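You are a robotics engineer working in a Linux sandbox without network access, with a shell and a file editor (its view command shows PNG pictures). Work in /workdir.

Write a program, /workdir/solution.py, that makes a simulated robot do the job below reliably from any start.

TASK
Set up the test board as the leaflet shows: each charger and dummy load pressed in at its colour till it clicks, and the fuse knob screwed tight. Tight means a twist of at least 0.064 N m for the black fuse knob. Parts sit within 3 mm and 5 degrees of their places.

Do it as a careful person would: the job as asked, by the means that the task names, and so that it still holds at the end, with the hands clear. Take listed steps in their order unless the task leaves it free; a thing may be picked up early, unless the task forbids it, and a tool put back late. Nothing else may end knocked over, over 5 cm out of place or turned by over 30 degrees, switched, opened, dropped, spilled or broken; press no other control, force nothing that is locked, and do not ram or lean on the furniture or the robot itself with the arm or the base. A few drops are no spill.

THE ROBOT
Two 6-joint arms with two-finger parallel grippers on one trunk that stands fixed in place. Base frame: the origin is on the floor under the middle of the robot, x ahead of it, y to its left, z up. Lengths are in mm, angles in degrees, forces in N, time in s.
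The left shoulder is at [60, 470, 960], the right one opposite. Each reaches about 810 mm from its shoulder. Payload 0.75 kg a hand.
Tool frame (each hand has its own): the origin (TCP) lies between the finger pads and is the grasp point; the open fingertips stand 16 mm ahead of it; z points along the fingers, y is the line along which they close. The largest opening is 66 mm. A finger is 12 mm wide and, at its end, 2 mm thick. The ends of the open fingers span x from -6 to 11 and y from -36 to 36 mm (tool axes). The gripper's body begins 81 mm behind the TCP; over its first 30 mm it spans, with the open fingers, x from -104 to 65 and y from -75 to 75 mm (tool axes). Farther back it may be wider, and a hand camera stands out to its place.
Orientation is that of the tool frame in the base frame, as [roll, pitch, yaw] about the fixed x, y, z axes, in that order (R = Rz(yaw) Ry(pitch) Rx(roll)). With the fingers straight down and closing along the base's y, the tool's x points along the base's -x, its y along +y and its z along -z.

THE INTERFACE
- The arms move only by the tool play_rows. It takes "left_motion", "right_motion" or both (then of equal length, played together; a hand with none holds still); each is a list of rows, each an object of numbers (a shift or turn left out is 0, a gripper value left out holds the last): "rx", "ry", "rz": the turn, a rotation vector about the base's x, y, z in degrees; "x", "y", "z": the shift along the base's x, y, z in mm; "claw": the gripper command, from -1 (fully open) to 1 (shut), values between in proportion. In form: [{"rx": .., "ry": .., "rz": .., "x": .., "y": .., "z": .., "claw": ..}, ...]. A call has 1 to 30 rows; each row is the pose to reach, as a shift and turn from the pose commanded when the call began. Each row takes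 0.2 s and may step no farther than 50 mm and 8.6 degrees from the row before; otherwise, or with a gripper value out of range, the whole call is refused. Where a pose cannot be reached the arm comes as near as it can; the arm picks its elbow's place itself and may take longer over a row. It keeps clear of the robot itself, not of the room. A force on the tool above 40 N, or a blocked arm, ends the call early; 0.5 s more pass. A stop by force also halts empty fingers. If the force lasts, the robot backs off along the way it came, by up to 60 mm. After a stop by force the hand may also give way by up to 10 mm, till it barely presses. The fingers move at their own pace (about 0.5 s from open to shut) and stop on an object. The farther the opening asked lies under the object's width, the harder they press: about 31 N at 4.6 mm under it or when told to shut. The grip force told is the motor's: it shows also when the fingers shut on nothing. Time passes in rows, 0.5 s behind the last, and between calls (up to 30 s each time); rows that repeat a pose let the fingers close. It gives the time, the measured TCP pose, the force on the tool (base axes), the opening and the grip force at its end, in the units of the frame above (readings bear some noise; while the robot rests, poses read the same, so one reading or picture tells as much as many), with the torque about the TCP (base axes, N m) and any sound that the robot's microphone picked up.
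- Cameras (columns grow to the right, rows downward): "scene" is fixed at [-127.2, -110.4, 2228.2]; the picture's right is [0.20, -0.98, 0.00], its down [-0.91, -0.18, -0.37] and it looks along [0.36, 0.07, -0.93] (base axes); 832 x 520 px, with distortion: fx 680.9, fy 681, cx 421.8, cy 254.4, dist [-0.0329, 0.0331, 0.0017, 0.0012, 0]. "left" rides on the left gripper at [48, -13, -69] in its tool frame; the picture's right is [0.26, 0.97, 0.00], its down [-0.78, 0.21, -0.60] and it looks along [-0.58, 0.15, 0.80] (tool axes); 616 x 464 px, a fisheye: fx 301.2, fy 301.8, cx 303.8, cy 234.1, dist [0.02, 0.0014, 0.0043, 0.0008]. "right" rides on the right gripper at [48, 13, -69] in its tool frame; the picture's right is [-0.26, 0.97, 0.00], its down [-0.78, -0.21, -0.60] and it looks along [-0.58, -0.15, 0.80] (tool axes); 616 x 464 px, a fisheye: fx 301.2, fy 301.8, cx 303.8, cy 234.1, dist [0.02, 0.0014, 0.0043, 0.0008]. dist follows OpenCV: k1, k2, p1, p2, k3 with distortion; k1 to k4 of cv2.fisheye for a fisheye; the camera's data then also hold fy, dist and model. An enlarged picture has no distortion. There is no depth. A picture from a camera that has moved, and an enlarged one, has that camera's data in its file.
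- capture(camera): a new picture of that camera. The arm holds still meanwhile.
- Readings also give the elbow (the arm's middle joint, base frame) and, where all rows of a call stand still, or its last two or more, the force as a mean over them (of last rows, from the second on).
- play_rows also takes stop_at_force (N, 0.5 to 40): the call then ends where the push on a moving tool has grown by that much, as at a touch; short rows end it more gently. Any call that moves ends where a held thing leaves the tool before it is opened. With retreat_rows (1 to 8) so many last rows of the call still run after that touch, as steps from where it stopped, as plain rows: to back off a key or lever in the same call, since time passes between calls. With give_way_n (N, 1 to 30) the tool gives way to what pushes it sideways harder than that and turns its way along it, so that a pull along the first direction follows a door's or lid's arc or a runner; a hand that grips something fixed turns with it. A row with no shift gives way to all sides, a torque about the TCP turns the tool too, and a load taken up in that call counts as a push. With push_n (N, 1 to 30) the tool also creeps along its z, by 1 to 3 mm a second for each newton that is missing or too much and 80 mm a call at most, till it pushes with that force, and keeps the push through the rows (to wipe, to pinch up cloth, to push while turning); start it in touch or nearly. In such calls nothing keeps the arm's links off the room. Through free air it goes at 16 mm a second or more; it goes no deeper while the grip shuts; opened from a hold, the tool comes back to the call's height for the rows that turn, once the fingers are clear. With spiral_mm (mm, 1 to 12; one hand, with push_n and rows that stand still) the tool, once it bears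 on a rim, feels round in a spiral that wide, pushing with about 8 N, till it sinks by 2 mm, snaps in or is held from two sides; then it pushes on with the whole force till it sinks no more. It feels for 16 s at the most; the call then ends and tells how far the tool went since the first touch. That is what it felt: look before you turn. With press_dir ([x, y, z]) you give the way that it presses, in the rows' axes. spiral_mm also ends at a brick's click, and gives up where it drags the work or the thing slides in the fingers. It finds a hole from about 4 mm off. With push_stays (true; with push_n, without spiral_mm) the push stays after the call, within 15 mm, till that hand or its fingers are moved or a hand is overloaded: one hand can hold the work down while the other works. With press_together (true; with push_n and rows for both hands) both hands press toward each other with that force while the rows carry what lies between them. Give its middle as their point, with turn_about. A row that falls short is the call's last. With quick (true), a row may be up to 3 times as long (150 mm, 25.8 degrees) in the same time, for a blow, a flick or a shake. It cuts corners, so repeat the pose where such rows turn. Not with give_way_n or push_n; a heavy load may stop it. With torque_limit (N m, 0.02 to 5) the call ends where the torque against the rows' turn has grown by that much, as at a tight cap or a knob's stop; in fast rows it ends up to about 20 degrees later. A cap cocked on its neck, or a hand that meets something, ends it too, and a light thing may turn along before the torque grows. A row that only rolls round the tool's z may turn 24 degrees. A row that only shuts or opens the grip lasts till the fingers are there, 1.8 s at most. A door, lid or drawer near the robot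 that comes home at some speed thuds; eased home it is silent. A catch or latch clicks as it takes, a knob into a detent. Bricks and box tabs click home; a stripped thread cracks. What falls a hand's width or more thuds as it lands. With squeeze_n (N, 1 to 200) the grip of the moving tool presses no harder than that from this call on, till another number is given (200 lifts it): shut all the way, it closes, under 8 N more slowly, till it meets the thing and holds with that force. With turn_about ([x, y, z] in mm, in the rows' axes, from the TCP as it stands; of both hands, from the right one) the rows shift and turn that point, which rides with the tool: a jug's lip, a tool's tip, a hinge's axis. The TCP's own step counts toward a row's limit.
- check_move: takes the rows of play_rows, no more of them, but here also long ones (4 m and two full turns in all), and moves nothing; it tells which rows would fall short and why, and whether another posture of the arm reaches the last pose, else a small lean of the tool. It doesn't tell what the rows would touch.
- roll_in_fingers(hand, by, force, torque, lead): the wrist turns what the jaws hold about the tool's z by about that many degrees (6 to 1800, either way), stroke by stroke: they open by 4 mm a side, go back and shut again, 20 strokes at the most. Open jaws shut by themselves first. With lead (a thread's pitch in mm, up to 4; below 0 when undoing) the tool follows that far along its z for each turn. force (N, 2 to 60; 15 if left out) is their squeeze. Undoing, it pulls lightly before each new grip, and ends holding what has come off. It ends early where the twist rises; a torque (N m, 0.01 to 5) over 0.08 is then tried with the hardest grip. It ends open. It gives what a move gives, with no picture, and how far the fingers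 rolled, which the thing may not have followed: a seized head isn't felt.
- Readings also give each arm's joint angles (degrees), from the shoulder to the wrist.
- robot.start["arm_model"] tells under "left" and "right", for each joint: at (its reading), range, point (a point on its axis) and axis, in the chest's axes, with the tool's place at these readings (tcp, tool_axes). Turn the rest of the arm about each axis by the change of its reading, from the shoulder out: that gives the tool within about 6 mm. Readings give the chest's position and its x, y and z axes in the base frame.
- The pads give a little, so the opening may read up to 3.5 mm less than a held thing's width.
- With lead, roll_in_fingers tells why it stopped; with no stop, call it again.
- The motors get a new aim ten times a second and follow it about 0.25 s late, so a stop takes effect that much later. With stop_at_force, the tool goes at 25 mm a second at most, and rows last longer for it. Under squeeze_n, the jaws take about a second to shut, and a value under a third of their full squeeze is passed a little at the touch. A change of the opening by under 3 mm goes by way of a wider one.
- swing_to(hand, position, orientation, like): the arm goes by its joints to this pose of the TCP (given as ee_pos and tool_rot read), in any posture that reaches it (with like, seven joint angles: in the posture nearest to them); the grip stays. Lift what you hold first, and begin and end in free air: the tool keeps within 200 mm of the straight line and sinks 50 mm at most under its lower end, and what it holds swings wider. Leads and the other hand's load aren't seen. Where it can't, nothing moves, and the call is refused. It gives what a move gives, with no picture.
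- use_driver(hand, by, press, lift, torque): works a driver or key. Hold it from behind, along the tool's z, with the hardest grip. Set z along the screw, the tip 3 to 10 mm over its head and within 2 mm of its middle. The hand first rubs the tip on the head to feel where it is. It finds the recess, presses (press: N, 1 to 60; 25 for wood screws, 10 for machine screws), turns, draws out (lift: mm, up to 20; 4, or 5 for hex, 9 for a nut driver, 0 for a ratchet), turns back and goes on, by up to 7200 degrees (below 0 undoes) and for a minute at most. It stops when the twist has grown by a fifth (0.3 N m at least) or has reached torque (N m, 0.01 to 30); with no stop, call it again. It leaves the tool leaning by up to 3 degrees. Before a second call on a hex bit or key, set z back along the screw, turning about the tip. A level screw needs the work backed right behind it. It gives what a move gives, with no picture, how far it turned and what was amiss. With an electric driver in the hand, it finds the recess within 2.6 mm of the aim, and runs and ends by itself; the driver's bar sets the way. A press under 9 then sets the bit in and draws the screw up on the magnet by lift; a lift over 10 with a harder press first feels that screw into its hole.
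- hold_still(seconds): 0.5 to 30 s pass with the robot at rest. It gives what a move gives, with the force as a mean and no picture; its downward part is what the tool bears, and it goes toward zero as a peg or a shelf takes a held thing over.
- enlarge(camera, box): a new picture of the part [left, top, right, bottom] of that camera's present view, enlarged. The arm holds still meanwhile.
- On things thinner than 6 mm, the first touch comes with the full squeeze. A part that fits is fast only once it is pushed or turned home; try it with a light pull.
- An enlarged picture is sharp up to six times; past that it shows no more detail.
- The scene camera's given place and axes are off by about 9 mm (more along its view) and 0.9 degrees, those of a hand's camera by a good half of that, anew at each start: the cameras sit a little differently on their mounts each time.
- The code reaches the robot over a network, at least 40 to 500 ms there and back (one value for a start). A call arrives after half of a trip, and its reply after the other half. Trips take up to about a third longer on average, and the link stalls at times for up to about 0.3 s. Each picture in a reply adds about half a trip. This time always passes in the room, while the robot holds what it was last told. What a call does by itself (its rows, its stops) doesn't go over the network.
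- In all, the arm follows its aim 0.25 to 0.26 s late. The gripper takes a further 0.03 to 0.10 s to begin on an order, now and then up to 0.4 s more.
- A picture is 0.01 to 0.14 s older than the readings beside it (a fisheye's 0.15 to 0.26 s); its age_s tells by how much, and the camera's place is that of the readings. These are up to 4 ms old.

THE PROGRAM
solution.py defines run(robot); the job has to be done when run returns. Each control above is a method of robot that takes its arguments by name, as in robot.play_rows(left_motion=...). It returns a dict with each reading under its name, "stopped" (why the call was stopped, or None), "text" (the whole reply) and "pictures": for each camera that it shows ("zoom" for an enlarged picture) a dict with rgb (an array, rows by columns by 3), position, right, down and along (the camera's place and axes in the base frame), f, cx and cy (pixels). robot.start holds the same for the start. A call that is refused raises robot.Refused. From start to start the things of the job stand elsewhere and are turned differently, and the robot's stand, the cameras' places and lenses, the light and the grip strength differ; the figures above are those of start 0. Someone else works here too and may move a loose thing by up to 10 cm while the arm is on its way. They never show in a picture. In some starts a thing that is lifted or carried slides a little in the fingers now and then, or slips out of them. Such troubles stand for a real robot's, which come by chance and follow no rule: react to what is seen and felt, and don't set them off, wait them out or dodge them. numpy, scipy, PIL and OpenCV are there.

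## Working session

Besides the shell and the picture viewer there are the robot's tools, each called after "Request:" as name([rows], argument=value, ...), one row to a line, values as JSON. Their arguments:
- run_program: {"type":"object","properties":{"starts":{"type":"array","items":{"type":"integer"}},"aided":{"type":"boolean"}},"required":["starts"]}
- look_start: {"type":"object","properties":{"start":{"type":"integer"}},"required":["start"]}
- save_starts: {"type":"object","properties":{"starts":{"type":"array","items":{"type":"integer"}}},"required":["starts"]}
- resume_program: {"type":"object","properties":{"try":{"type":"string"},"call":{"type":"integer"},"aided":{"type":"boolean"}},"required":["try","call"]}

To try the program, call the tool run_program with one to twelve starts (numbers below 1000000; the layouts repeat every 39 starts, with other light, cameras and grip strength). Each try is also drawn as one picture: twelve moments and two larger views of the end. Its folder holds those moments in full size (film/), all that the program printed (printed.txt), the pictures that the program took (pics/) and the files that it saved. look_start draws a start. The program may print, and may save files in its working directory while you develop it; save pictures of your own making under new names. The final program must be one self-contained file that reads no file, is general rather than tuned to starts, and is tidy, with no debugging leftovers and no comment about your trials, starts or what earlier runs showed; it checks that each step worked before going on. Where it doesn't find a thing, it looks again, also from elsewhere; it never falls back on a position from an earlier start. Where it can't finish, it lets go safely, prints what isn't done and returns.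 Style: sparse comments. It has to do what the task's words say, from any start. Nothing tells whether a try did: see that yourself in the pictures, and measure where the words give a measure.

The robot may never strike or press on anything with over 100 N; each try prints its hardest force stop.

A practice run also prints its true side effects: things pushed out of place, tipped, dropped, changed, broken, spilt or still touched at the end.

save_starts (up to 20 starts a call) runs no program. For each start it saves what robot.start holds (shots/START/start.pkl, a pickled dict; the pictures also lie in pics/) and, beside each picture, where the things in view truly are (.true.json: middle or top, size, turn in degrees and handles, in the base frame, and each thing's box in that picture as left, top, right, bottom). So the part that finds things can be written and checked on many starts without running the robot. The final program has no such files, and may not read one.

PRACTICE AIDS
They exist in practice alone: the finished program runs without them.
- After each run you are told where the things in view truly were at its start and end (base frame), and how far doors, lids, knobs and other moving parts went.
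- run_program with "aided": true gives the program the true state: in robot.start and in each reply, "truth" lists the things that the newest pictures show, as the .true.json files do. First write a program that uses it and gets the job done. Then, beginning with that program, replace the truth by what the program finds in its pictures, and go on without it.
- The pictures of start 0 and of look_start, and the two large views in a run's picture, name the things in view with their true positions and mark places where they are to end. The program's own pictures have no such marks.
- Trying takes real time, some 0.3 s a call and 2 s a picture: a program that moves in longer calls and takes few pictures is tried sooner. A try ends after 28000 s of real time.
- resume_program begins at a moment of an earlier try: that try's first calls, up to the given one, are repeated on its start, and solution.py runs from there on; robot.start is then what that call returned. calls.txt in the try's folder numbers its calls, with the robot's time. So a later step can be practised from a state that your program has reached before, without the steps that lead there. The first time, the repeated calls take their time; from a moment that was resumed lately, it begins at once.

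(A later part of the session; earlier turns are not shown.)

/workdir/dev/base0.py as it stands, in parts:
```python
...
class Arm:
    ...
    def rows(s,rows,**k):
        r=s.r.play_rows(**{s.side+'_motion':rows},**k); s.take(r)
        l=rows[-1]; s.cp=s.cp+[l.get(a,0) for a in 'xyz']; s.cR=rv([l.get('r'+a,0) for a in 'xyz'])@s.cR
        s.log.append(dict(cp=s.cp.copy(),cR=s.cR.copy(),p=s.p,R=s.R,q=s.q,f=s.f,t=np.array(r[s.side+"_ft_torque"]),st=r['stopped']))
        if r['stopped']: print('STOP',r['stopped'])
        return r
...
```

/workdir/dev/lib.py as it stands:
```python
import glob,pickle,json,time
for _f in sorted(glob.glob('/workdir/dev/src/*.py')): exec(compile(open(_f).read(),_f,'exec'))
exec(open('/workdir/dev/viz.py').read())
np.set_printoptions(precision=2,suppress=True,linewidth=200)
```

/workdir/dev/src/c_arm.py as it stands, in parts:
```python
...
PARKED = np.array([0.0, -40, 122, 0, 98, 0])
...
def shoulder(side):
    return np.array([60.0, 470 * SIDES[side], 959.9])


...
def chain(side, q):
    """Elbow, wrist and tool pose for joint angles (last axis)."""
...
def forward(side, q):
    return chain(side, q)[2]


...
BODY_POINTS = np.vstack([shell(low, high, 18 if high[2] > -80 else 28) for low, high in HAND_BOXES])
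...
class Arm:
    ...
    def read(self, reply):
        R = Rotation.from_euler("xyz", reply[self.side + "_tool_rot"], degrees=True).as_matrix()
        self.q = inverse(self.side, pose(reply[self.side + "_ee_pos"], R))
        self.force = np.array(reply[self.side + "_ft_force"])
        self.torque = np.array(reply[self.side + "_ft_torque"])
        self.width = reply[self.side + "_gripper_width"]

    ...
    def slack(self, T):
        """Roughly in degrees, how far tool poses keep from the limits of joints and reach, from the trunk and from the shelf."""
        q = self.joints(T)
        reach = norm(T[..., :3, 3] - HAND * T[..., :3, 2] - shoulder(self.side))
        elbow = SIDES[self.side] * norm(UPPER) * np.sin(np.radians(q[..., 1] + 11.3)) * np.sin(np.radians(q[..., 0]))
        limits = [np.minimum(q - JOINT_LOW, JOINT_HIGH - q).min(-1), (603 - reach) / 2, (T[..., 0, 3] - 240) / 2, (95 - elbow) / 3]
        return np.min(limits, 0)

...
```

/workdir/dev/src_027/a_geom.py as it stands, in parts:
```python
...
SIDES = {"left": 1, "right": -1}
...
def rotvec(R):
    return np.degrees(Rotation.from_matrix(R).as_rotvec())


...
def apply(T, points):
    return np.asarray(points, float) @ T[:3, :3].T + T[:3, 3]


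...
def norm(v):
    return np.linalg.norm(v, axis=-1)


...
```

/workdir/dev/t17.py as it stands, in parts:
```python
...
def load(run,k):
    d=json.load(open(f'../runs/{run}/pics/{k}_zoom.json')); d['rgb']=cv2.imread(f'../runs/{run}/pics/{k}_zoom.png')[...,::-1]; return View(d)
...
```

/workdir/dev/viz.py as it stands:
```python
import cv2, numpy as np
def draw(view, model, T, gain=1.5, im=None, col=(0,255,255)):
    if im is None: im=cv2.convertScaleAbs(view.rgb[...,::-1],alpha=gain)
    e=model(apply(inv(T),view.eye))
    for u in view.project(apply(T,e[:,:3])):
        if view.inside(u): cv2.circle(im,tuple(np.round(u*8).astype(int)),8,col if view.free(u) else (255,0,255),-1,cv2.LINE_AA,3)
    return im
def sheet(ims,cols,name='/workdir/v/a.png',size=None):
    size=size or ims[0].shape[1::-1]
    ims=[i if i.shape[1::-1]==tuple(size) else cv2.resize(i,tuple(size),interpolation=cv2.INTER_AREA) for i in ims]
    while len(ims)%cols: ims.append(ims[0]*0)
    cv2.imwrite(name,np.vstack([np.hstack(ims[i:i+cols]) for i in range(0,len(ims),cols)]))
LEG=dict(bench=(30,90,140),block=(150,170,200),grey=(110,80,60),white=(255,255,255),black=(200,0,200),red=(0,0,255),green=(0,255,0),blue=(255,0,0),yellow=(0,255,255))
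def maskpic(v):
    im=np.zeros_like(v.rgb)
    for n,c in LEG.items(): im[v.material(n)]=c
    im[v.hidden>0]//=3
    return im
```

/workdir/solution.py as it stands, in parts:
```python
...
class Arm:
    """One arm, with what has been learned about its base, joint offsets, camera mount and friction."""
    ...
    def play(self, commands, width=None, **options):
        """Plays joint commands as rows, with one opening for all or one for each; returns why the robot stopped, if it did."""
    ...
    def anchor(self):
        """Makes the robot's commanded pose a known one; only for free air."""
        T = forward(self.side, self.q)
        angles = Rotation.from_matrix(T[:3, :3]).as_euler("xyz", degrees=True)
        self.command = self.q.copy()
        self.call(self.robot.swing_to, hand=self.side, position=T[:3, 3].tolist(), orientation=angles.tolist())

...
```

```bash
cd /workdir/dev; cat > t80.py <<'E'
exec(open('/workdir/dev/lib.py').read())
import sys
np.set_printoptions(precision=1,suppress=True,linewidth=250,floatmode='fixed',sign=' ')
P=pickle.load(open(sys.argv[1]+'/plays.pkl','rb'))
for p in P:
    if float(sys.argv[2])<=p['t']<=float(sys.argv[3]):
        c=p['cs'][-1]; Tc=forward(p['side'],c); Tq=forward(p['side'],p['q'])
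        print(p['t'],p['side'][0],'/'.join(w[:6] for w in p['who'][2:]).ljust(14),'q',p['q'],'J',np.array(p['joints']),'c',c,'d',Tc[:3,3]-Tq[:3,3],rotvec(Tc[:3,:3]@Tq[:3,:3].T),'F',p['force'],p['stop'] or '')
        if len(sys.argv)>4: print(p['cs'])
E
python3 t80.py ../runs/037_start198 515 680 | cut -c1-300;  python3 t80.py ../runs/037_start198 524 524 1
```

```text
516 l lift/let_go    q [ -23.5   13.3  128.3   44.3   51.7 -132.8] J [ 23.5  13.4   0.0 128.3 -44.2  51.7 132.8] c [ -23.5   11.7  127.8   44.2   52.0 -132.7] d [ 5.4 -2.0 10.2] [-0.6 -1.7  0.0] F [-0.5 -0.2 -5.9] 
519 l travel/overlo  q [  -7.8  -18.6  126.8    2.4   57.1 -129.6] J [  7.8 -18.5   0.0 126.8  -2.4  57.1 129.5] c [  -7.6  -19.4  125.6    2.4   57.5 -129.4] d [  4.4   0.7  11.0] [-0.2 -1.6  0.1] F [ 0.7 -1.7 -4.6] 
524 l travel/fetch   q [  16.4  -23.8  160.0  -57.5   19.7 -100.0] J [-16.5 -23.7   0.0 159.9  57.6  19.7  99.7] c [ 16.8 -12.8 162.6 -92.2  15.9 -63.0] d [ -4.6   2.3 -39.8] [ 0.2  2.1  0.2] F [ 0.9 -1.9  4.1] 
528 l move/take      q [   8.0  -17.3  147.5  -40.2   18.1 -125.7] J [ -8.0 -17.2   0.0 147.5  40.3  18.0 125.6] c [   7.3  -10.4  149.4  -59.9   12.6 -104.9] d [  1.5  -0.9 -33.7] [ 0.6  1.1 -0.5] F [-6.2  0.7  0.7] 
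532 l move/take      q [   7.3   -1.6  153.1 -104.1   11.0  -59.8] J [ -7.3  -1.5   0.0 153.0 103.8  11.1  60.0] c [   6.9    8.2  153.8 -136.3   15.3  -26.1] d [ -5.6  -1.9 -38.2] [ 0.3  1.9 -1.0] F [ 1.0  0.0  3.1] 
534 l settle/take    q [   7.3   -1.4  153.2 -106.1    8.4  -57.3] J [ -7.3  -1.4   0.0 153.1 105.5   8.5  57.8] c [   7.2    8.4  153.5 -143.4   13.0  -18.9] d [ -3.8   0.2 -37.8] [ 0.3  2.0 -0.4] F [-0.7 -0.7  0.3] 
535 l settle/take    q [   7.3   -1.4  153.2 -119.3    7.6  -43.8] J [ -7.3  -1.3   0.0 153.1 119.0   7.6  44.0] c [   7.2    8.7  153.5 -152.5   13.6   -9.9] d [ -3.9   0.5 -38.6] [ 0.2  2.0 -0.1] F [ 1.3 -0.7  1.5] 
536 l settle/take    q [   7.2   -1.1  153.2 -119.7    9.1  -44.1] J [ -7.3  -1.0   0.0 153.1 119.7   9.2  43.9] c [   7.2    9.1  153.5 -147.9   15.6  -14.6] d [ -3.7  -1.4 -38.7] [-0.1  1.7 -0.7] F [-1.0 -0.2  1.4] 
537 l settle/take    q [   7.3   -0.6  153.2 -114.0   10.0  -49.4] J [ -7.3  -0.5   0.0 153.1 114.5  10.1  48.8] c [   7.1    9.5  153.5 -145.1   15.8  -17.3] d [ -3.1  -0.4 -38.1] [ 0.2  1.5 -0.3] F [-1.0 -1.7  0.0] 
538 l settle/take    q [   7.4    0.1  153.3 -115.7   10.4  -47.2] J [ -7.3   0.2   0.0 153.2 115.7  10.3  47.2] c [   7.2   10.1  153.5 -146.2   15.8  -15.9] d [ -3.0   0.9 -37.5] [ 0.4  1.5  0.1] F [-0.1 -1.4  0.3] 
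540 l settle/take    q [   7.3    0.2  153.2 -118.9   10.7  -44.3] J [ -7.4   0.3   0.0 153.2 119.1  10.8  44.0] c [   7.3   10.4  153.6 -146.6   16.6  -15.5] d [ -5.0   0.3 -39.1] [ 0.3  1.9 -0.2] F [ 1.4 -1.4  3.4] 
541 l settle/take    q [   7.4    0.6  153.3 -120.1   11.4  -43.1] J [ -7.4   0.6   0.0 153.3 120.2  11.4  43.0] c [   7.3   10.7  153.5 -144.4   17.0  -17.7] d [ -4.7  -1.0 -38.5] [-0.0  2.0 -0.4] F [ 0.5 -0.1  1.7] 
542 l settle/take    q [   7.3    0.8  153.5 -120.6   12.1  -42.5] J [ -7.4   0.9   0.0 153.5 120.7  12.2  42.3] c [   7.3   11.0  153.7 -144.9   17.7  -17.2] d [ -4.4   0.4 -38.8] [ 0.2  2.0 -0.1] F [ 2.5 -2.1  0.9] 
545 l move/take      q [   7.4    9.6  153.9 -141.6   18.3  -20.5] J [ -7.4   9.7   0.0 153.9 141.9  18.4  20.2] c [   7.2   20.0  152.7 -152.9   24.8   -8.3] d [ -0.9  -0.5 -36.5] [ 0.1  1.3 -0.3] F [-3.1  0.1  4.7] 
546 l settle/take    q [   7.4   10.8  153.9 -146.6   19.1  -15.7] J [ -7.4  10.8   0.0 153.8 146.7  19.2  15.5] c [   7.3   21.1  152.3 -155.6   25.9   -5.3] d [  0.6  -0.1 -36.0] [ 0.2  1.0 -0.6] F [-4.5 -0.2  4.2] 
547 l settle/take    q [   7.2   11.2  153.3 -145.6   19.6  -16.5] J [ -7.4  11.4   0.0 153.2 145.3  19.8  16.5] c [   7.3   21.5  151.8 -154.8   26.4   -6.2] d [  0.7   0.6 -36.1] [ 0.1  0.9 -0.1] F [-5.4 -1.2  3.8] 
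548 l settle/take    q [   7.3   11.5  153.6 -149.6   20.7  -12.8] J [ -7.4  11.5   0.0 153.5 149.3  20.8  12.9] c [   7.1   21.9  152.7 -157.4   27.5   -3.8] d [ -5.2  -1.2 -38.5] [ 0.1  1.8 -0.6] F [ 3.3  1.6  4.4] 
549 l settle/take    q [   7.4   12.1  154.1 -149.9   22.5  -12.0] J [ -7.4  12.2   0.0 154.1 150.1  22.5  11.8] c [   7.2   22.6  152.9 -158.0   29.0   -3.1] d [ -4.1   0.4 -38.0] [ 0.4  1.8 -0.1] F [ 2.2 -0.2  4.2] 
550 l settle/take    q [   7.3   12.2  153.2 -145.2   20.4  -17.4] J [ -7.3  12.3   0.0 153.1 145.0  20.5  17.5] c [   7.3   22.3  151.4 -153.7   26.6   -7.7] d [  1.2   0.6 -35.7] [ 0.2  1.1 -0.3] F [-4.8 -2.1  2.0] 
552 l _rc/work       q [   7.3    4.3  153.2 -129.6   15.9  -34.9] J [ -7.4   4.4   0.0 153.1 129.5  16.0  34.9] c [   7.2   13.4  153.0 -145.6   21.7  -17.6] d [ -1.8  -0.0 -33.2] [ 0.3  1.0 -0.4] F [ 3.3  0.6 -5.6] 
553 l _rc/work       q [   7.4   -0.4  151.7 -109.4   13.8  -55.6] J [ -7.4  -0.3   0.0 151.6 109.7  13.8  55.2] c [   7.2    8.3  151.5 -133.9   18.1  -29.9] d [  2.7  -0.2 -31.5] [ 0.1  0.4 -0.3] F [-0.7  1.4 -4.3] 
555 l _rc/work       q [  7.4  -6.5 151.2 -77.6  15.0 -88.5] J [ -7.4  -6.4   0.0 151.1  77.6  15.0  88.5] c [   7.0    1.7  152.0 -108.2   15.0  -56.5] d [  0.3  -0.6 -32.4] [ 0.5  0.8 -0.6] F [ 1.6  1.5 -3.8] 
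561 l travel/overlo  q [  3.2  10.9  89.7 -13.0  98.3 -22.0] J [-3.2 11.0  0.0 89.6 13.1 98.4 22.0] c [  2.2   9.8  96.8 -11.9  89.3 -20.6] d [ -3.0  -3.2 -32.6] [ 1.2 -3.0 -0.7] F [-7.3  0.3 -2.1] 
566 l travel/fetch   q [ -6.0  41.5  88.7  -0.0 100.9  11.2] J [  5.9  41.6   0.0  88.6   0.0 101.0 -11.2] c [-6.5 43.7 91.7 -0.2 93.2 11.5] d [ -6.2  -2.9 -36.1] [-0.6 -2.5 -0.6] F [ 0.4 -0.1  1.9] 
568 l move/take      q [ -5.9  39.6  88.8   0.3 101.6  11.0] J [  5.9  39.6   0.0  88.7  -0.3 101.7 -11.0] c [-6.5 40.2 92.0  0.3 93.8 10.6] d [ -2.0  -3.3 -28.5] [-0.2 -4.0 -0.4] F [ 9.6 -0.1 -4.8] 
570 l move/take      q [-6.1 42.4 90.2  0.7 97.8 10.2] J [  6.1  42.5   0.0  90.0  -0.7  97.9 -10.2] c [-6.5 45.2 92.4  0.5 90.4  9.9] d [ -4.5  -2.3 -37.1] [-0.3 -2.5 -0.1] F [ 1.6  0.6  1.4] 
571 l settle/take    q [-6.1 42.0 88.9  0.7 98.6 10.2] J [  6.1  42.1   0.0  88.7  -0.8  98.8 -10.2] c [-5.7 43.2 90.7  0.5 91.3 10.1] d [  3.3   1.3 -27.8] [-0.5 -4.3  0.6] F [-0.8  0.4 -5.2] 
572 l settle/take    q [-5.9 41.4 89.2  0.8 97.9 10.1] J [  5.9  41.5   0.0  89.1  -0.9  98.0 -10.1] c [-5.6 42.5 91.9  0.8 90.5  9.8] d [ -0.9   1.9 -28.7] [-0.3 -3.7  0.4] F [ 9.3 -1.4 -4.1] 
574 l settle/take    q [-5.9 41.2 89.4  1.2 98.0 10.0] J [  5.9  41.3   0.0  89.3  -1.2  98.0 -10.0] c [-6.0 42.1 92.3  1.3 90.1  9.5] d [ -1.0  -0.1 -29.2] [-0.1 -4.0  0.0] F [ 7.3 -1.0 -4.5] 
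575 l settle/take    q [-5.9 40.8 89.7  1.5 97.5  9.6] J [ 5.9 40.9  0.0 89.6 -1.5 97.5 -9.7] c [-6.0 41.9 92.5  1.5 89.8  9.2] d [ -1.5  -0.2 -29.0] [-0.2 -3.7 -0.0] F [ 7.9  0.0 -4.4] 
576 l settle/take    q [-5.9 40.7 90.0  1.7 97.3  9.3] J [ 5.9 40.8  0.0 89.9 -1.7 97.4 -9.4] c [-6.0 41.7 92.9  1.8 89.5  8.9] d [ -1.1  -0.2 -29.0] [-0.2 -3.9 -0.1] F [ 9.1 -0.5 -4.8] 
577 l settle/take    q [-5.9 40.7 90.0  2.0 97.3  9.2] J [ 5.9 40.8  0.0 89.9 -2.0 97.4 -9.2] c [-6.0 41.6 93.1  2.0 89.3  8.6] d [ -1.4  -0.6 -29.0] [-0.2 -4.0  0.0] F [ 9.3 -0.8 -4.2] 
578 l settle/take    q [-5.9 40.4 90.4  2.0 96.6  8.8] J [ 5.9 40.6  0.0 90.3 -2.0 96.7 -8.8] c [-6.0 41.4 93.3  2.2 89.1  8.4] d [ -1.4   0.3 -28.4] [-0.1 -3.7 -0.2] F [ 9.2 -0.8 -5.1] 
579 l settle/take    q [-5.9 41.3 90.5  2.3 96.6  8.6] J [ 5.9 41.4  0.0 90.3 -2.3 96.7 -8.7] c [-6.0 44.2 92.2  2.5 89.5  8.1] d [ -2.0   0.5 -36.4] [ 0.1 -2.5 -0.0] F [-4.3 -0.6  2.2] 
582 l move/take      q [-5.9 44.5 91.7  2.7 92.1  7.6] J [ 5.9 44.6  0.0 91.6 -2.7 92.1 -7.6] c [-6.0 47.4 93.5  2.8 84.7  7.1] d [ -3.9  -0.0 -36.2] [-0.2 -2.6 -0.1] F [ 2.8 -0.9  1.3] 
583 l settle/take    q [-5.9 44.4 89.4  3.1 92.2  7.4] J [ 5.9 44.5  0.0 89.3 -3.1 92.3 -7.5] c [-6.0 46.5 91.0  3.2 84.8  6.9] d [  1.4  -0.5 -32.2] [-0.2 -3.7 -0.1] F [-4.7  0.2 -0.1] 
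584 l settle/take    q [-5.9 44.4 90.7  3.3 91.5  7.4] J [ 5.9 44.5  0.0 90.6 -3.3 91.5 -7.4] c [-6.1 46.4 92.8  3.5 84.2  6.6] d [ -1.8  -0.1 -31.3] [ 0.0 -3.3 -0.0] F [ 6.7 -1.6 -3.3] 
586 l settle/take    q [-6.0 43.8 90.4  3.6 91.4  6.8] J [ 5.9 43.9  0.0 90.3 -3.6 91.5 -6.9] c [-6.0 45.1 92.4  3.7 83.6  6.3] d [  3.4  -0.6 -28.3] [-0.5 -4.6 -0.1] F [ 0.7 -0.4 -4.4] 
587 l settle/take    q [-5.9 44.3 90.4  3.9 91.0  6.8] J [ 5.9 44.5  0.0 90.3 -3.9 91.0 -6.9] c [-6.1 47.7 92.1  4.0 83.8  6.0] d [ -4.0  -0.3 -38.0] [ 0.0 -2.2 -0.0] F [ 2.0 -0.6  2.4] 
588 l settle/take    q [-5.9 44.5 90.5  4.0 91.0  6.5] J [ 5.9 44.6  0.0 90.4 -4.0 91.0 -6.5] c [-6.0 47.7 92.1  4.1 83.5  5.8] d [ -2.8   0.1 -37.8] [-0.1 -2.6 -0.1] F [ 3.0 -0.4  3.9] 
589 l _rc/work       q [-5.9 42.5 90.7  3.2 98.8  8.0] J [ 5.9 42.5  0.0 90.6 -3.2 98.9 -8.1] c [-6.0 44.0 93.0  3.1 91.5  8.1] d [ -1.4  -0.8 -30.2] [-0.8 -3.5 -0.3] F [ 7.3 -1.0 -5.0] 
591 l _rc/work       q [ -6.0  40.5  90.7   3.2 101.2   7.9] J [  5.9  40.6   0.0  90.6  -3.2 101.2  -8.0] c [-6.0 41.6 93.2  3.3 93.2  7.3] d [  0.4   0.2 -30.2] [-0.2 -4.3 -0.0] F [ 2.9 -0.1 -3.9] 
592 l _rc/work       q [ -5.9  37.6  90.7   3.3 104.0   7.9] J [  5.8  37.7   0.0  90.6  -3.4 104.1  -8.0] c [-5.7 38.6 93.2  3.3 96.3  7.6] d [  1.4   1.0 -29.2] [-0.5 -4.3  0.0] F [ 0.9 -1.5 -5.1] 
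595 l travel/overlo  q [-4.4 16.4 96.6  0.9 87.7 23.9] J [  4.4  16.5   0.0  96.5  -0.9  87.7 -24.0] c [ -4.1  15.8 103.0   0.3  78.0  24.3] d [ -3.1  -0.2 -29.8] [-1.0 -3.9  0.1] F [10.3 -1.6 -1.1] 
599 l travel/fetch   q [-6.0 38.6 89.4  4.6 96.9  6.5] J [ 6.0 38.7  0.0 89.3 -4.6 96.9 -6.6] c [-6.5 41.3 91.1  4.7 89.6  5.7] d [  1.1  -2.6 -35.5] [-0.1 -2.9 -0.4] F [-8.7  0.5  2.1] 
601 l move/take      q [-5.5 32.4 94.0  3.8 91.0  6.5] J [ 5.5 32.5  0.0 93.8 -3.8 91.0 -6.5] c [-5.4 33.2 97.8  3.8 82.5  5.6] d [ -1.2   0.3 -29.7] [-0.2 -3.8  0.3] F [10.2 -1.7 -4.2] 
603 l move/take      q [-5.8 36.0 96.0  4.4 86.4  5.7] J [ 5.8 36.1  0.0 95.8 -4.4 86.4 -5.7] c [-6.2 38.7 98.7  4.6 78.5  5.0] d [ -3.7  -1.6 -36.6] [-0.2 -2.4 -0.4] F [-0.2 -0.3  3.0] 
604 l settle/take    q [-5.8 36.0 94.1  4.5 86.6  5.7] J [ 5.8 36.0  0.0 94.1 -4.5 86.6 -5.7] c [-5.9 37.7 96.7  4.8 78.4  4.9] d [  2.4  -0.5 -31.3] [-0.2 -3.9 -0.1] F [-3.4  0.8 -0.8] 
605 l settle/take    q [-5.8 35.9 95.0  4.7 86.1  5.7] J [ 5.8 36.1  0.0 94.9 -4.7 86.2 -5.7] c [-5.9 37.7 98.3  4.8 78.0  4.8] d [ -3.0  -0.2 -32.5] [-0.2 -3.1 -0.1] F [ 6.7 -0.6 -1.2] 
606 l settle/take    q [-5.8 35.9 95.0  4.5 86.1  5.5] J [ 5.8 36.0  0.0 94.9 -4.6 86.1 -5.6] c [-5.9 37.6 97.6  4.6 77.9  4.8] d [  1.4  -1.1 -31.2] [-0.4 -3.8 -0.1] F [-5.2  1.5 -1.0] 
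608 l settle/take    q [-5.8 35.9 94.9  4.7 85.6  5.5] J [ 5.8 36.0  0.0 94.8 -4.7 85.7 -5.6] c [-5.9 37.6 97.6  4.8 77.7  5.3] d [  0.5  -0.6 -30.4] [-0.6 -3.5 -0.5] F [ 1.3 -1.4 -2.1] 
609 l settle/take    q [-5.8 36.2 94.9  4.7 85.4  5.5] J [ 5.8 36.3  0.0 94.8 -4.7 85.5 -5.6] c [-5.9 38.9 97.5  4.6 77.5  5.3] d [ -2.6  -0.7 -36.3] [-0.6 -2.4 -0.4] F [-2.3 -0.4  3.6] 
610 l settle/take    q [-5.8 36.1 94.9  4.5 85.5  5.6] J [ 5.8 36.3  0.0 94.6 -4.5 85.6 -5.7] c [-5.9 37.9 97.5  4.6 77.2  5.2] d [  1.4  -1.3 -31.6] [-0.6 -3.8 -0.4] F [-5.3  0.1 -0.7] 
611 l settle/take    q [-5.8 36.2 94.6  4.7 85.4  5.7] J [ 5.8 36.3  0.0 94.5 -4.7 85.3 -5.7] c [-5.9 37.8 97.5  4.8 77.1  5.4] d [  0.5  -0.7 -31.0] [-0.6 -3.7 -0.5] F [ 1.4 -0.6 -3.0] 
612 l settle/take    q [-5.7 35.5 94.7  4.4 84.9  5.7] J [ 5.8 35.7  0.0 94.5 -4.5 85.0 -5.7] c [-5.9 36.5 98.4  4.6 76.3  4.8] d [ -1.8  -0.6 -29.2] [-0.2 -3.9 -0.0] F [10.6 -1.1 -3.0] 
614 l move/take      q [-5.8 39.3 96.6  4.6 79.9  5.1] J [ 5.8 39.4  0.0 96.5 -4.6 80.0 -5.2] c [-5.8 42.6 98.6  4.7 72.3  4.5] d [ -3.2   0.1 -36.9] [-0.2 -2.4  0.0] F [ 1.2 -1.1  3.6] 
615 l settle/take    q [-5.8 39.9 95.4  4.6 79.7  5.2] J [ 5.8 40.0  0.0 95.3 -4.6 79.7 -5.2] c [-5.9 43.1 96.8  4.9 71.6  4.9] d [  2.5  -0.6 -36.1] [-0.5 -3.4 -0.5] F [-7.4  0.1  2.3] 
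616 l settle/take    q [-5.8 39.1 95.3  4.7 78.9  5.5] J [ 5.8 39.2  0.0 95.2 -4.7 78.9 -5.5] c [-5.9 40.7 97.6  4.9 71.1  4.9] d [  2.2  -0.8 -27.9] [-0.4 -3.9 -0.3] F [ 7.4 -1.1 -4.7] 
618 l settle/take    q [-5.8 40.0 95.4  4.6 78.7  5.3] J [ 5.8 40.0  0.0 95.3 -4.6 78.7 -5.4] c [-5.9 43.1 97.5  4.7 70.9  4.4] d [ -3.1  -0.8 -36.8] [-0.2 -2.5  0.2] F [ 1.7 -0.8  3.0] 
619 l settle/take    q [-5.8 39.3 95.7  4.6 78.5  4.8] J [ 5.8 39.4  0.0 95.5 -4.6 78.6 -4.9] c [-5.9 40.9 97.6  5.0 70.5  4.3] d [  5.0  -0.7 -27.6] [-0.4 -4.4 -0.3] F [ 1.2 -0.4 -5.2] 
620 l settle/take    q [-5.8 39.6 95.8  4.7 77.5  5.3] J [ 5.8 39.7  0.0 95.7 -4.8 77.6 -5.4] c [-5.9 42.9 97.9  5.0 69.9  5.3] d [ -3.6   0.1 -37.0] [-0.5 -2.2 -0.8] F [-0.2  0.1  2.2] 
621 l _rc/work       q [-5.8 37.8 96.1  4.8 80.5  5.6] J [ 5.8 37.9  0.0 96.0 -4.7 80.5 -5.7] c [-5.9 39.3 98.8  4.7 72.7  5.6] d [ -0.2  -1.4 -28.0] [-0.8 -3.5 -0.5] F [ 7.6 -0.5 -5.0] 
623 l _rc/work       q [-5.8 35.9 95.0  4.3 83.1  5.9] J [ 5.8 36.0  0.0 94.8 -4.3 83.2 -5.9] c [-5.9 37.0 97.6  4.5 75.0  5.4] d [  4.0  -1.0 -26.6] [-0.4 -4.4 -0.3] F [-0.2  0.6 -5.6] 
624 l _rc/work       q [-5.7 33.2 94.8  4.6 86.4  6.4] J [ 5.8 33.4  0.0 94.7 -4.7 86.5 -6.5] c [-5.9 34.0 98.4  4.9 78.3  6.1] d [ -1.0  -0.3 -27.1] [-0.5 -3.7 -0.6] F [ 7.7 -1.3 -4.6] 
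626 l travel/overlo  q [-3.8 18.0 92.7  0.4 86.6 15.3] J [  3.8  18.1   0.0  92.6  -0.5  86.6 -15.3] c [-3.3 16.7 98.9  0.1 76.9 15.9] d [  0.1   2.1 -24.8] [-0.7 -4.7  0.0] F [ 0.2  0.6 -4.7] 
630 l travel/fetch   q [-6.0 38.9 89.0  5.0 91.7  5.6] J [ 6.0 39.0  0.0 88.9 -5.0 91.8 -5.7] c [-6.4 41.4 91.6  5.4 84.2  5.0] d [ -2.3  -0.9 -36.1] [-0.0 -2.4 -0.6] F [-4.1  1.7  2.7] 
632 l move/take      q [-6.0 39.0 90.1  5.2 91.1  5.7] J [ 6.0 39.1  0.0 90.1 -5.2 91.1 -5.7] c [-6.4 40.5 93.3  5.4 83.1  4.9] d [ -2.1  -1.6 -32.2] [-0.2 -3.3 -0.5] F [ 5.8 -0.6 -2.1] 
633 l move/take      q [-6.0 40.8 90.0  4.8 88.6  5.3] J [ 6.1 41.0  0.0 90.0 -4.8 88.6 -5.4] c [-6.4 43.5 92.0  5.0 81.0  4.6] d [  0.2  -2.0 -35.3] [-0.2 -3.0 -0.5] F [-7.3  1.6  2.7] 
634 l settle/take    q [-6.1 40.2 90.0  5.3 88.6  5.3] J [ 6.1 40.3  0.0 89.9 -5.3 88.6 -5.3] c [-6.1 41.1 92.8  5.4 80.6  5.1] d [  2.1   0.2 -26.9] [-0.7 -4.2 -0.6] F [ 7.1 -1.0 -4.5] 
637 l move/take      q [-6.1 44.4 90.0  5.1 84.9  5.1] J [ 6.1 44.5  0.0 89.9 -5.1 85.0 -5.2] c [-6.1 47.4 91.5  5.3 77.5  4.3] d [  0.2   0.1 -35.8] [-0.2 -3.1  0.1] F [-7.2  0.1  3.4] 
638 l settle/take    q [-6.1 44.4 90.1  5.1 84.1  4.7] J [ 6.1 44.5  0.0 89.9 -5.1 84.2 -4.8] c [-6.1 46.2 92.4  5.5 76.4  4.1] d [ -0.6   0.5 -30.6] [-0.3 -3.5 -0.3] F [ 7.5 -0.8 -2.8] 
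639 l settle/take    q [-6.0 44.4 90.0  5.1 84.0  5.2] J [ 6.1 44.5  0.0 89.9 -5.1 84.0 -5.3] c [-6.1 46.2 91.7  5.3 76.6  5.1] d [  3.2  -0.6 -28.6] [-0.7 -3.8 -0.5] F [ 0.6 -0.6 -3.1] 
640 l fetch/advanc   q [-6.0 44.3 90.0  4.9 84.1  5.4] J [ 6.0 44.5  0.0 89.8 -5.0 84.1 -5.5] c [-6.1 46.2 91.7  5.3 76.6  5.1] d [  2.7  -0.1 -29.2] [-0.5 -3.8 -0.5] F [ 2.8 -0.8  0.1] 
642 l lift/fetch     q [-6.0 37.9 88.7  4.9 91.5  6.4] J [ 6.0 38.1  0.0 88.6 -4.9 91.6 -6.4] c [-6.1 38.2 92.1  5.1 83.3  6.2] d [  2.6   0.0 -25.2] [-0.8 -4.6 -0.5] F [ 0.3 -0.3 -4.9] 
650 l travel/insert  q [-29.1  46.7  64.7 -47.3  68.1  96.1] J [ 29.1  46.8   0.0  64.7  47.3  68.1 -96.2] c [-29.1  48.9  68.5 -52.3  64.0 103.1] d [ -5.4  -3.6 -31.8] [-2.8 -0.2  0.0] F [ 1.1  0.1  3.6] 
652 l plug_i/insert  q [-31.2  48.5  63.7 -48.8  66.4  96.2] J [ 31.2  48.6   0.0  63.6  48.8  66.4 -96.2] c [-31.2  51.5  67.2 -53.4  62.2 103.3] d [ -5.8  -0.9 -40.9] [-2.0 -0.0 -0.0] F [ 3.6  0.2  8.5] 
654 l settle/enter   q [-31.2  48.5  63.7 -48.8  66.3  96.1] J [ 31.2  48.5   0.0  63.6  48.8  66.2 -96.2] c [-31.0  51.5  66.7 -53.1  62.1 103.2] d [ -2.5  -0.2 -38.8] [-2.0 -0.5  0.0] F [-5.1  4.0  8.6] 
655 l settle/enter   q [-31.2  48.7  63.3 -48.7  66.5  96.2] J [ 31.2  48.8   0.0  63.2  48.6  66.6 -96.2] c [-31.0  51.7  66.6 -53.3  62.5 103.4] d [ -4.2  -0.1 -39.6] [-2.1 -0.2 -0.0] F [-3.9  3.3  8.5] 
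656 l settle/enter   q [-31.2  48.9  63.0 -48.9  66.9  96.5] J [ 31.1  49.0   0.0  62.9  48.8  66.9 -96.5] c [-31.0  51.9  66.3 -53.4  63.0 103.4] d [ -5.3  -0.8 -39.7] [-2.1  0.1 -0.1] F [-9.0  5.8  7.0] 
657 l settle/enter   q [-31.0  49.1  62.9 -49.4  67.2  96.9] J [ 30.9  49.1   0.0  62.9  49.4  67.2 -96.9] c [-31.0  52.2  66.0 -53.7  63.6 103.7] d [ -6.4  -1.4 -39.7] [-2.0  0.2 -0.3] F [-3.1  3.0  6.8] 
658 l settle/enter   q [-30.7  49.2  63.0 -50.1  67.4  97.3] J [ 30.7  49.3   0.0  62.9  50.0  67.4 -97.3] c [-30.8  52.5  65.9 -54.5  64.2 104.2] d [ -7.1  -1.9 -39.6] [-2.1  0.3 -0.6] F [-4.8  2.3  7.9] 
659 l settle/enter   q [-30.5  49.4  62.9 -50.6  67.9  97.9] J [ 30.5  49.5   0.0  62.8  50.6  67.8 -98.0] c [-30.5  52.7  66.0 -55.4  64.6 105.0] d [ -7.7  -1.9 -39.9] [-2.3  0.5 -0.4] F [-7.2  4.2  6.8] 
660 l settle/enter   q [-30.1  49.8  62.8 -51.8  68.5  98.7] J [ 30.1  49.9   0.0  62.7  51.8  68.5 -98.7] c [-30.3  53.0  65.8 -56.1  65.2 105.6] d [ -8.4  -2.9 -39.6] [-2.1  0.2 -0.5] F [-7.1  5.1  8.1] 
662 l settle/enter   q [-29.7  50.1  62.8 -52.9  69.1  99.7] J [ 29.7  50.2   0.0  62.7  52.9  69.1 -99.7] c [-29.9  53.4  65.8 -57.5  66.0 106.7] d [ -8.6  -3.2 -39.3] [-2.3  0.4 -0.5] F [-5.3  3.7  7.3] 
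663 l settle/enter   q [-31.0  48.7  64.2 -50.8  67.7  99.1] J [ 30.9  48.8   0.0  64.2  50.8  67.7 -99.2] c [-31.1  49.6  67.9 -55.5  63.9 105.9] d [ -4.4  -4.8 -19.2] [-3.2 -1.2  0.1] F [12.4 -7.2 -2.7] 
664 l settle/enter   q [-30.8  48.8  64.4 -51.3  67.7  99.2] J [ 30.8  48.9   0.0  64.2  51.2  67.7 -99.2] c [-30.8  52.2  67.2 -55.9  64.1 106.3] d [ -5.2  -1.8 -39.5] [-2.3  0.1 -0.0] F [-0.3  0.8  6.5] 
665 l settle/enter   q [-30.7  48.9  64.4 -51.7  67.8  99.7] J [ 30.7  49.0   0.0  64.3  51.7  67.9 -99.8] c [-30.6  52.3  67.4 -56.6  64.4 106.9] d [ -6.0  -1.8 -39.3] [-2.4  0.3 -0.0] F [-2.2  3.4  7.4] 
666 l settle/enter   q [-30.4  49.1  64.4 -52.6  68.1 100.2] J [  30.4   49.3    0.0   64.3   52.5   68.2 -100.2] c [-30.5  52.4  67.4 -57.2  64.8 107.4] d [ -7.2  -2.8 -38.6] [-2.3  0.0 -0.4] F [-5.8  4.2  7.8] 
668 l enter/plug_i   q [-30.4  49.2  64.3 -52.7  67.6  97.0] J [ 30.4  49.3   0.0  64.2  52.6  67.6 -97.0] c [-30.2  52.7  67.4 -55.9  63.7 103.4] d [ -4.1   3.4 -46.0] [-0.7 -0.0  0.3] F [ 0.3  0.5  9.5] 
669 l sink/plug_i    q [-30.4  49.2  64.3 -52.8  67.1  94.6] J [ 30.5  49.3   0.0  64.2  52.8  67.1 -94.6] c [-30.2  53.2  68.1 -56.5  62.5 101.6] d [ -6.0   4.5 -54.0] [-0.5  0.3  0.6] F [  2.2   0.0  16.2] 
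670 l _rc/work       q [-30.4  49.2  64.4 -53.0  66.9  94.7] J [ 30.5  49.3   0.0  64.2  52.9  66.9 -94.6] c [-30.2  53.2  68.1 -56.5  62.5 101.6] d [ -6.3   4.7 -54.0] [-0.3  0.3  0.5] F [  2.3   0.0  14.4] 
672 l _rc/work       q [-30.7  49.0  62.5 -50.4  67.7  89.1] J [ 30.7  49.1   0.0  62.5  50.4  67.6 -89.1] c [-30.3  48.9  66.5 -55.7  63.5  96.3] d [ 1.8 -2.6 -9.1] [-4.1 -2.2  0.7] F [-1.3 -0.2 -4.8] 
673 l _rc/work       q [-30.4  47.6  62.3 -50.1  69.5  87.5] J [ 30.4  47.7   0.0  62.2  50.0  69.5 -87.5] c [-30.0  47.3  67.0 -55.5  64.9  95.4] d [  0.9  -2.3 -11.3] [-4.2 -2.3  0.7] F [ 5.8 -4.2 -4.3] 
675 l _rc/work       q [-30.4  46.1  59.0 -49.6  72.0  84.9] J [ 30.4  46.2   0.0  58.8  49.6  72.0 -85.0] c [-30.3  45.5  64.3 -54.7  67.0  92.7] d [ -1.2  -4.4 -11.7] [-4.2 -2.3  0.3] F [-1.4  0.1 -3.8] 
678 l travel/insert  q [-28.6  47.8  64.0 -50.7  71.6  99.3] J [ 28.6  47.9   0.0  64.0  50.7  71.6 -99.3] c [-28.2  49.9  68.0 -55.6  67.7 106.5] d [ -3.3  -0.4 -31.1] [-3.0 -0.2  0.5] F [ 1.9 -0.9  1.3] 
524 l travel/fetch   q [  16.4  -23.8  160.0  -57.5   19.7 -100.0] J [-16.5 -23.7   0.0 159.9  57.6  19.7  99.7] c [ 16.8 -12.8 162.6 -92.2  15.9 -63.0] d [ -4.6   2.3 -39.8] [ 0.2  2.1  0.2] F [ 0.9 -1.9  4.1] 
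[[  -4.8  -20.3  130.4   -3.9   53.3 -126.6]
 [  -2.0  -20.9  134.0  -10.1   49.3 -123.8]
 [   0.7  -21.6  137.6  -16.3   45.2 -121.0]
 [   3.5  -22.2  141.2  -22.5   41.2 -118.2]
 [   6.3  -22.9  144.8  -28.7   37.2 -115.4]
 [   9.0  -23.5  148.4  -34.9   33.1 -112.5]
 [  11.8  -24.2  152.1  -41.1   29.1 -109.7]
 [  14.6  -24.8  155.7  -47.3   25.0 -106.9]
 [  17.3  -25.4  159.3  -53.5   21.0 -104.1]
 [  17.3  -25.4  159.3  -53.5   21.0 -104.1]
 [  16.8  -19.1  161.1  -69.7   17.3  -86.8]
 [  16.8  -12.8  162.6  -92.2   15.9  -63.0]
 [  16.8  -12.8  162.6  -92.2   15.9  -63.0]]
```

```bash
cd /workdir/dev; cat build.sh; cat > e40.py <<'E'
np.set_printoptions(precision=1,suppress=True,linewidth=250)
def trace(*a): pass
def run(robot):
    arm=Arm(robot,'left'); arm.anchor()
    call=arm.call
    def c(control,**k):
        r=call(control,**k); print('   TEXT', [l for l in r['text'].splitlines() if not l.startswith(('left_','right_','chest','time'))], [k for k in r if not k.startswith(('left_','right_'))]); return r
    arm.call=c
    def show(tag):
        A,B=forward('left',arm.command),forward('left',arm.q); print(tag,arm.q,arm.command-arm.q,A[:3,3],A[:3,3]-B[:3,3])
    arm.play([np.array([-7.6,-19.4,125.6,2.4,57.5,-129.4])]*2); show('a')
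    cs=np.array([[-4.8,-20.3,130.4,-3.9,53.3,-126.6],[17.3,-25.4,159.3,-53.5,21.0,-104.1],[16.8,-19.1,161.1,-69.7,17.3,-86.8],[16.8,-12.8,162.6,-92.2,15.9,-63.0],[16.8,-12.8,162.6,-92.2,15.9,-63.0]])
    pr=robot.play_rows
    def both(**k):
        r=robot.check_move(left_motion=k['left_motion']); print('CHECK',r['text'],list(r)); return pr(**k)
    class R:
        Refused=robot.Refused; play_rows=staticmethod(both); swing_to=robot.swing_to
    arm.robot=R
    arm.play(cs); show('b')
    arm.anchor(); show('c')
    arm.play([np.array([-7.6,-19.4,125.6,2.4,57.5,-129.4])]*2); show('d')
    for q in ([0,-20,150,0,40,0],[0,-20,158,0,40,0],[0,-20,163,0,40,0],[0,-20,163,0,70,0],[0,-20,150,0,70,0],[0,-40,122,0,98,0],[0,-40,122,0,125,0],[0,-40,122,0,98,0],[0,20,10,0,98,0],[0,-40,122,0,98,0]):
        arm.play([np.array(q,float)]*2); show(str(q)); arm.anchor()
E
./build.sh e40.py; tail -30 ../solution.py | head -5
```

```text
#!/bin/bash
# build.sh [experiment.py]
cd /workdir/dev; cat src/*.py $1 > ../solution.py; python3 -m py_compile ../solution.py && wc -l ../solution.py
2110 ../solution.py

def run(robot):
    job = Job(robot)
    try:
        job.work()
```

Request:
run_program(starts=[198])

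```text
start 198: the program crashed; ended at 8 s after 5 calls; force stops 0; side effects: none; picture: runs/038_start198/film.png
truly, at the start (base frame, mm): test board middle [524.0, 17.0, 772.0], turned 157.0 degrees; red charger middle [560.0, 266.0, 788.0], turned -90.0 degrees; red dummy load middle [446.0, -387.0, 792.0], turned -82.0 degrees; white charger middle [478.0, 405.0, 762.0], turned -94.0 degrees; white dummy load middle [568.0, -302.0, 792.0], turned -82.0 degrees; blue charger middle [711.0, 217.0, 762.0], turned -15.0 degrees; blue dummy load middle [437.0, -320.0, 792.0], turned -82.0 degrees; yellow charger middle [562.0, 401.0, 762.0], turned -74.0 degrees; yellow dummy load middle [512.0, -378.0, 792.0], turned -82.0 degrees; green charger middle [395.0, 222.0, 762.0], turned -106.0 degrees; green dummy load middle [502.0, -311.0, 792.0], turned -82.0 degrees; black fuse knob middle [703.0, -240.0, 769.0], turned 119.0 degrees; charger block middle [560.0, 300.0, 763.0], turned -90.0 degrees
truly, at the end (base frame, mm): test board middle [524.0, 17.0, 772.0], turned 157.0 degrees; red charger middle [560.0, 266.0, 788.0], turned -90.0 degrees; red dummy load middle [446.0, -387.0, 792.0], turned -82.0 degrees; white charger middle [478.0, 405.0, 762.0], turned -94.0 degrees; white dummy load middle [568.0, -302.0, 792.0], turned -82.0 degrees; blue charger middle [711.0, 217.0, 762.0], turned -15.0 degrees; blue dummy load middle [437.0, -320.0, 792.0], turned -82.0 degrees; yellow charger middle [562.0, 401.0, 762.0], turned -74.0 degrees; yellow dummy load middle [512.0, -378.0, 792.0], turned -82.0 degrees; green charger middle [395.0, 222.0, 762.0], turned -106.0 degrees; green dummy load middle [502.0, -311.0, 792.0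], turned -82.0 degrees; black fuse knob middle [703.0, -240.0, 769.0], turned 119.0 degrees; free end of the full spare tape roll middle [374.0, 689.0, 984.0], turned to 0.0 degrees (shut -10.0, open 178.0); full spare tape roll middle [360.0, 750.0, 984.0], turned -90.0 degrees; charger block middle [560.0, 300.0, 763.0], turned -90.0 degrees; twelve volt two amp adapter box middle [150.0, 760.0, 984.0], turned -87.0 degrees
truly, parts that move: free end of the full spare tape roll turns from -10 (shut) to 178 (open) degrees: 0 at the start, 0 to 0 on the way, 0 at the end
', "left joints allow a turn about the tool's z of", 'chest position', 'chest axes', 'pictures']
a [  -7.5  -18.6  125.9    2.4   57.4 -129.1] [-0.1 -0.8 -0.3  0.   0.1 -0.3] [359.4 437.2 987.6] [ 0.5 -0.2  6. ]
CHECK left hand would fall short: row 9, 10, 11, 12, 13, 14 (row 9: the arm would meet the robot's body; short by 6.0 mm and 0.0 degrees; no clear posture reaches the last pose from here; it does with the tool turned by [-6.0, 12.0, -6.0] degrees about the base axes) ['stopped', 'text', 'left hand would fall short', 'pictures']
   TEXT ["left hand out of reach, approached as far as the arm can: row 9 (row 9: the arm would meet the robot's body; short by 4.0 mm and 0.0 degrees)", "left joints allow a turn about the tool's z of: [270.0, -10.0]"] ['stopped', 'text', 'time_s', 'left hand out of reach, approached as far as the arm can', "left joints allow a turn about the tool's z of", 'chest position', 'chest axes', 'pictures']
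b [ 17.3 -24.  160.1 -57.4  20.1 -99.6] [ -0.5  11.2   2.5 -34.8  -4.2  36.6] [306.9 487.4 841.5] [ -3.6   0.  -40. ]
Traceback (most recent call last):
  File "solution.py", line 411, in call
    reply = control(**arguments)
Refused: it found no way there; nothing moved

The above exception was the direct cause of the following exception:

Traceback (most recent call last):
  File "solution.py", line 2107, in run
    arm.anchor(); show('c')
    ~~~~~~~~~~^^
  File "solution.py", line 477, in anchor
    self.call(self.robot.swing_to, hand=self.side, position=T[:3, 3].tolist(), orientation=angles.tolist())
    ~~~~~~~~~^^^^^^^^^^^^^^^^^^^^^^^^^^^^^^^^^^^^^^^^^^^^^^^^^^^^^^^^^^^^^^^^^^^^^^^^^^^^^^^^^^^^^^^^^^^^^^
  File "solution.py", line 2094, in c
    r=call(control,**k); print('   TEXT', [l for l in r['text'].splitlines() if not l.startswith(('left_','right_','chest','time'))], [k for k in r if not k.startswith(('left_','right_'))]); return r
  File "solution.py", line 413, in call
    raise Trouble("the robot refused: " + str(refusal)) from refusal
<run_path>.Trouble: the robot refused: it found no way there; nothing moved
```

```bash
cd /workdir/dev; cat > e41.py <<'E'
import pickle,re
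def trace(*a): pass
def run(robot):
    rng=np.random.default_rng(int(robot.start['left_ee_pos'][0])); out=[]
    arms=[Arm(robot,s) for s in SIDES]
    for arm in arms:
        arm.anchor(); arm.play([PARKED]*2)
    for arm in arms:
        hub=np.array([0,0,100,0,75,0.]); arm.play([hub]*2); arm.anchor()
        n=0
        while n<330:
            q=rng.uniform([-85,-70,60,-150,14,-168],[85,69,165,150,118,168])
            e,w,T=chain(arm.side,q)
            if arm.slack(T)<-8 or T[2,3]<752 or T[2,2]>0.3 or apply(T,BODY_POINTS)[:,2].min()<752: continue
            if norm(w-shoulder(arm.side))>330 and rng.random()>0.06: continue
            n+=1
            S=forward(arm.side,arm.command); rows=[]; path=np.linspace(arm.command,q,25)[1:]
            for p in path:
                T=forward(arm.side,p); v=np.r_[T[:3,3]-S[:3,3],rotvec(T[:3,:3]@S[:3,:3].T)]
                rows.append(dict(zip(("x","y","z","rx","ry","rz"),v.round(3).tolist())))
            try: t=robot.check_move(**{arm.side+'_motion':rows})['text']
            except robot.Refused as r: t='REFUSED '+str(r)
            out.append((arm.side,path,t))
        arm.play([PARKED]*2)
    pickle.dump(out,open('checks.pkl','wb'))
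E
./build.sh e41.py
```

```text
2112 ../solution.py
```

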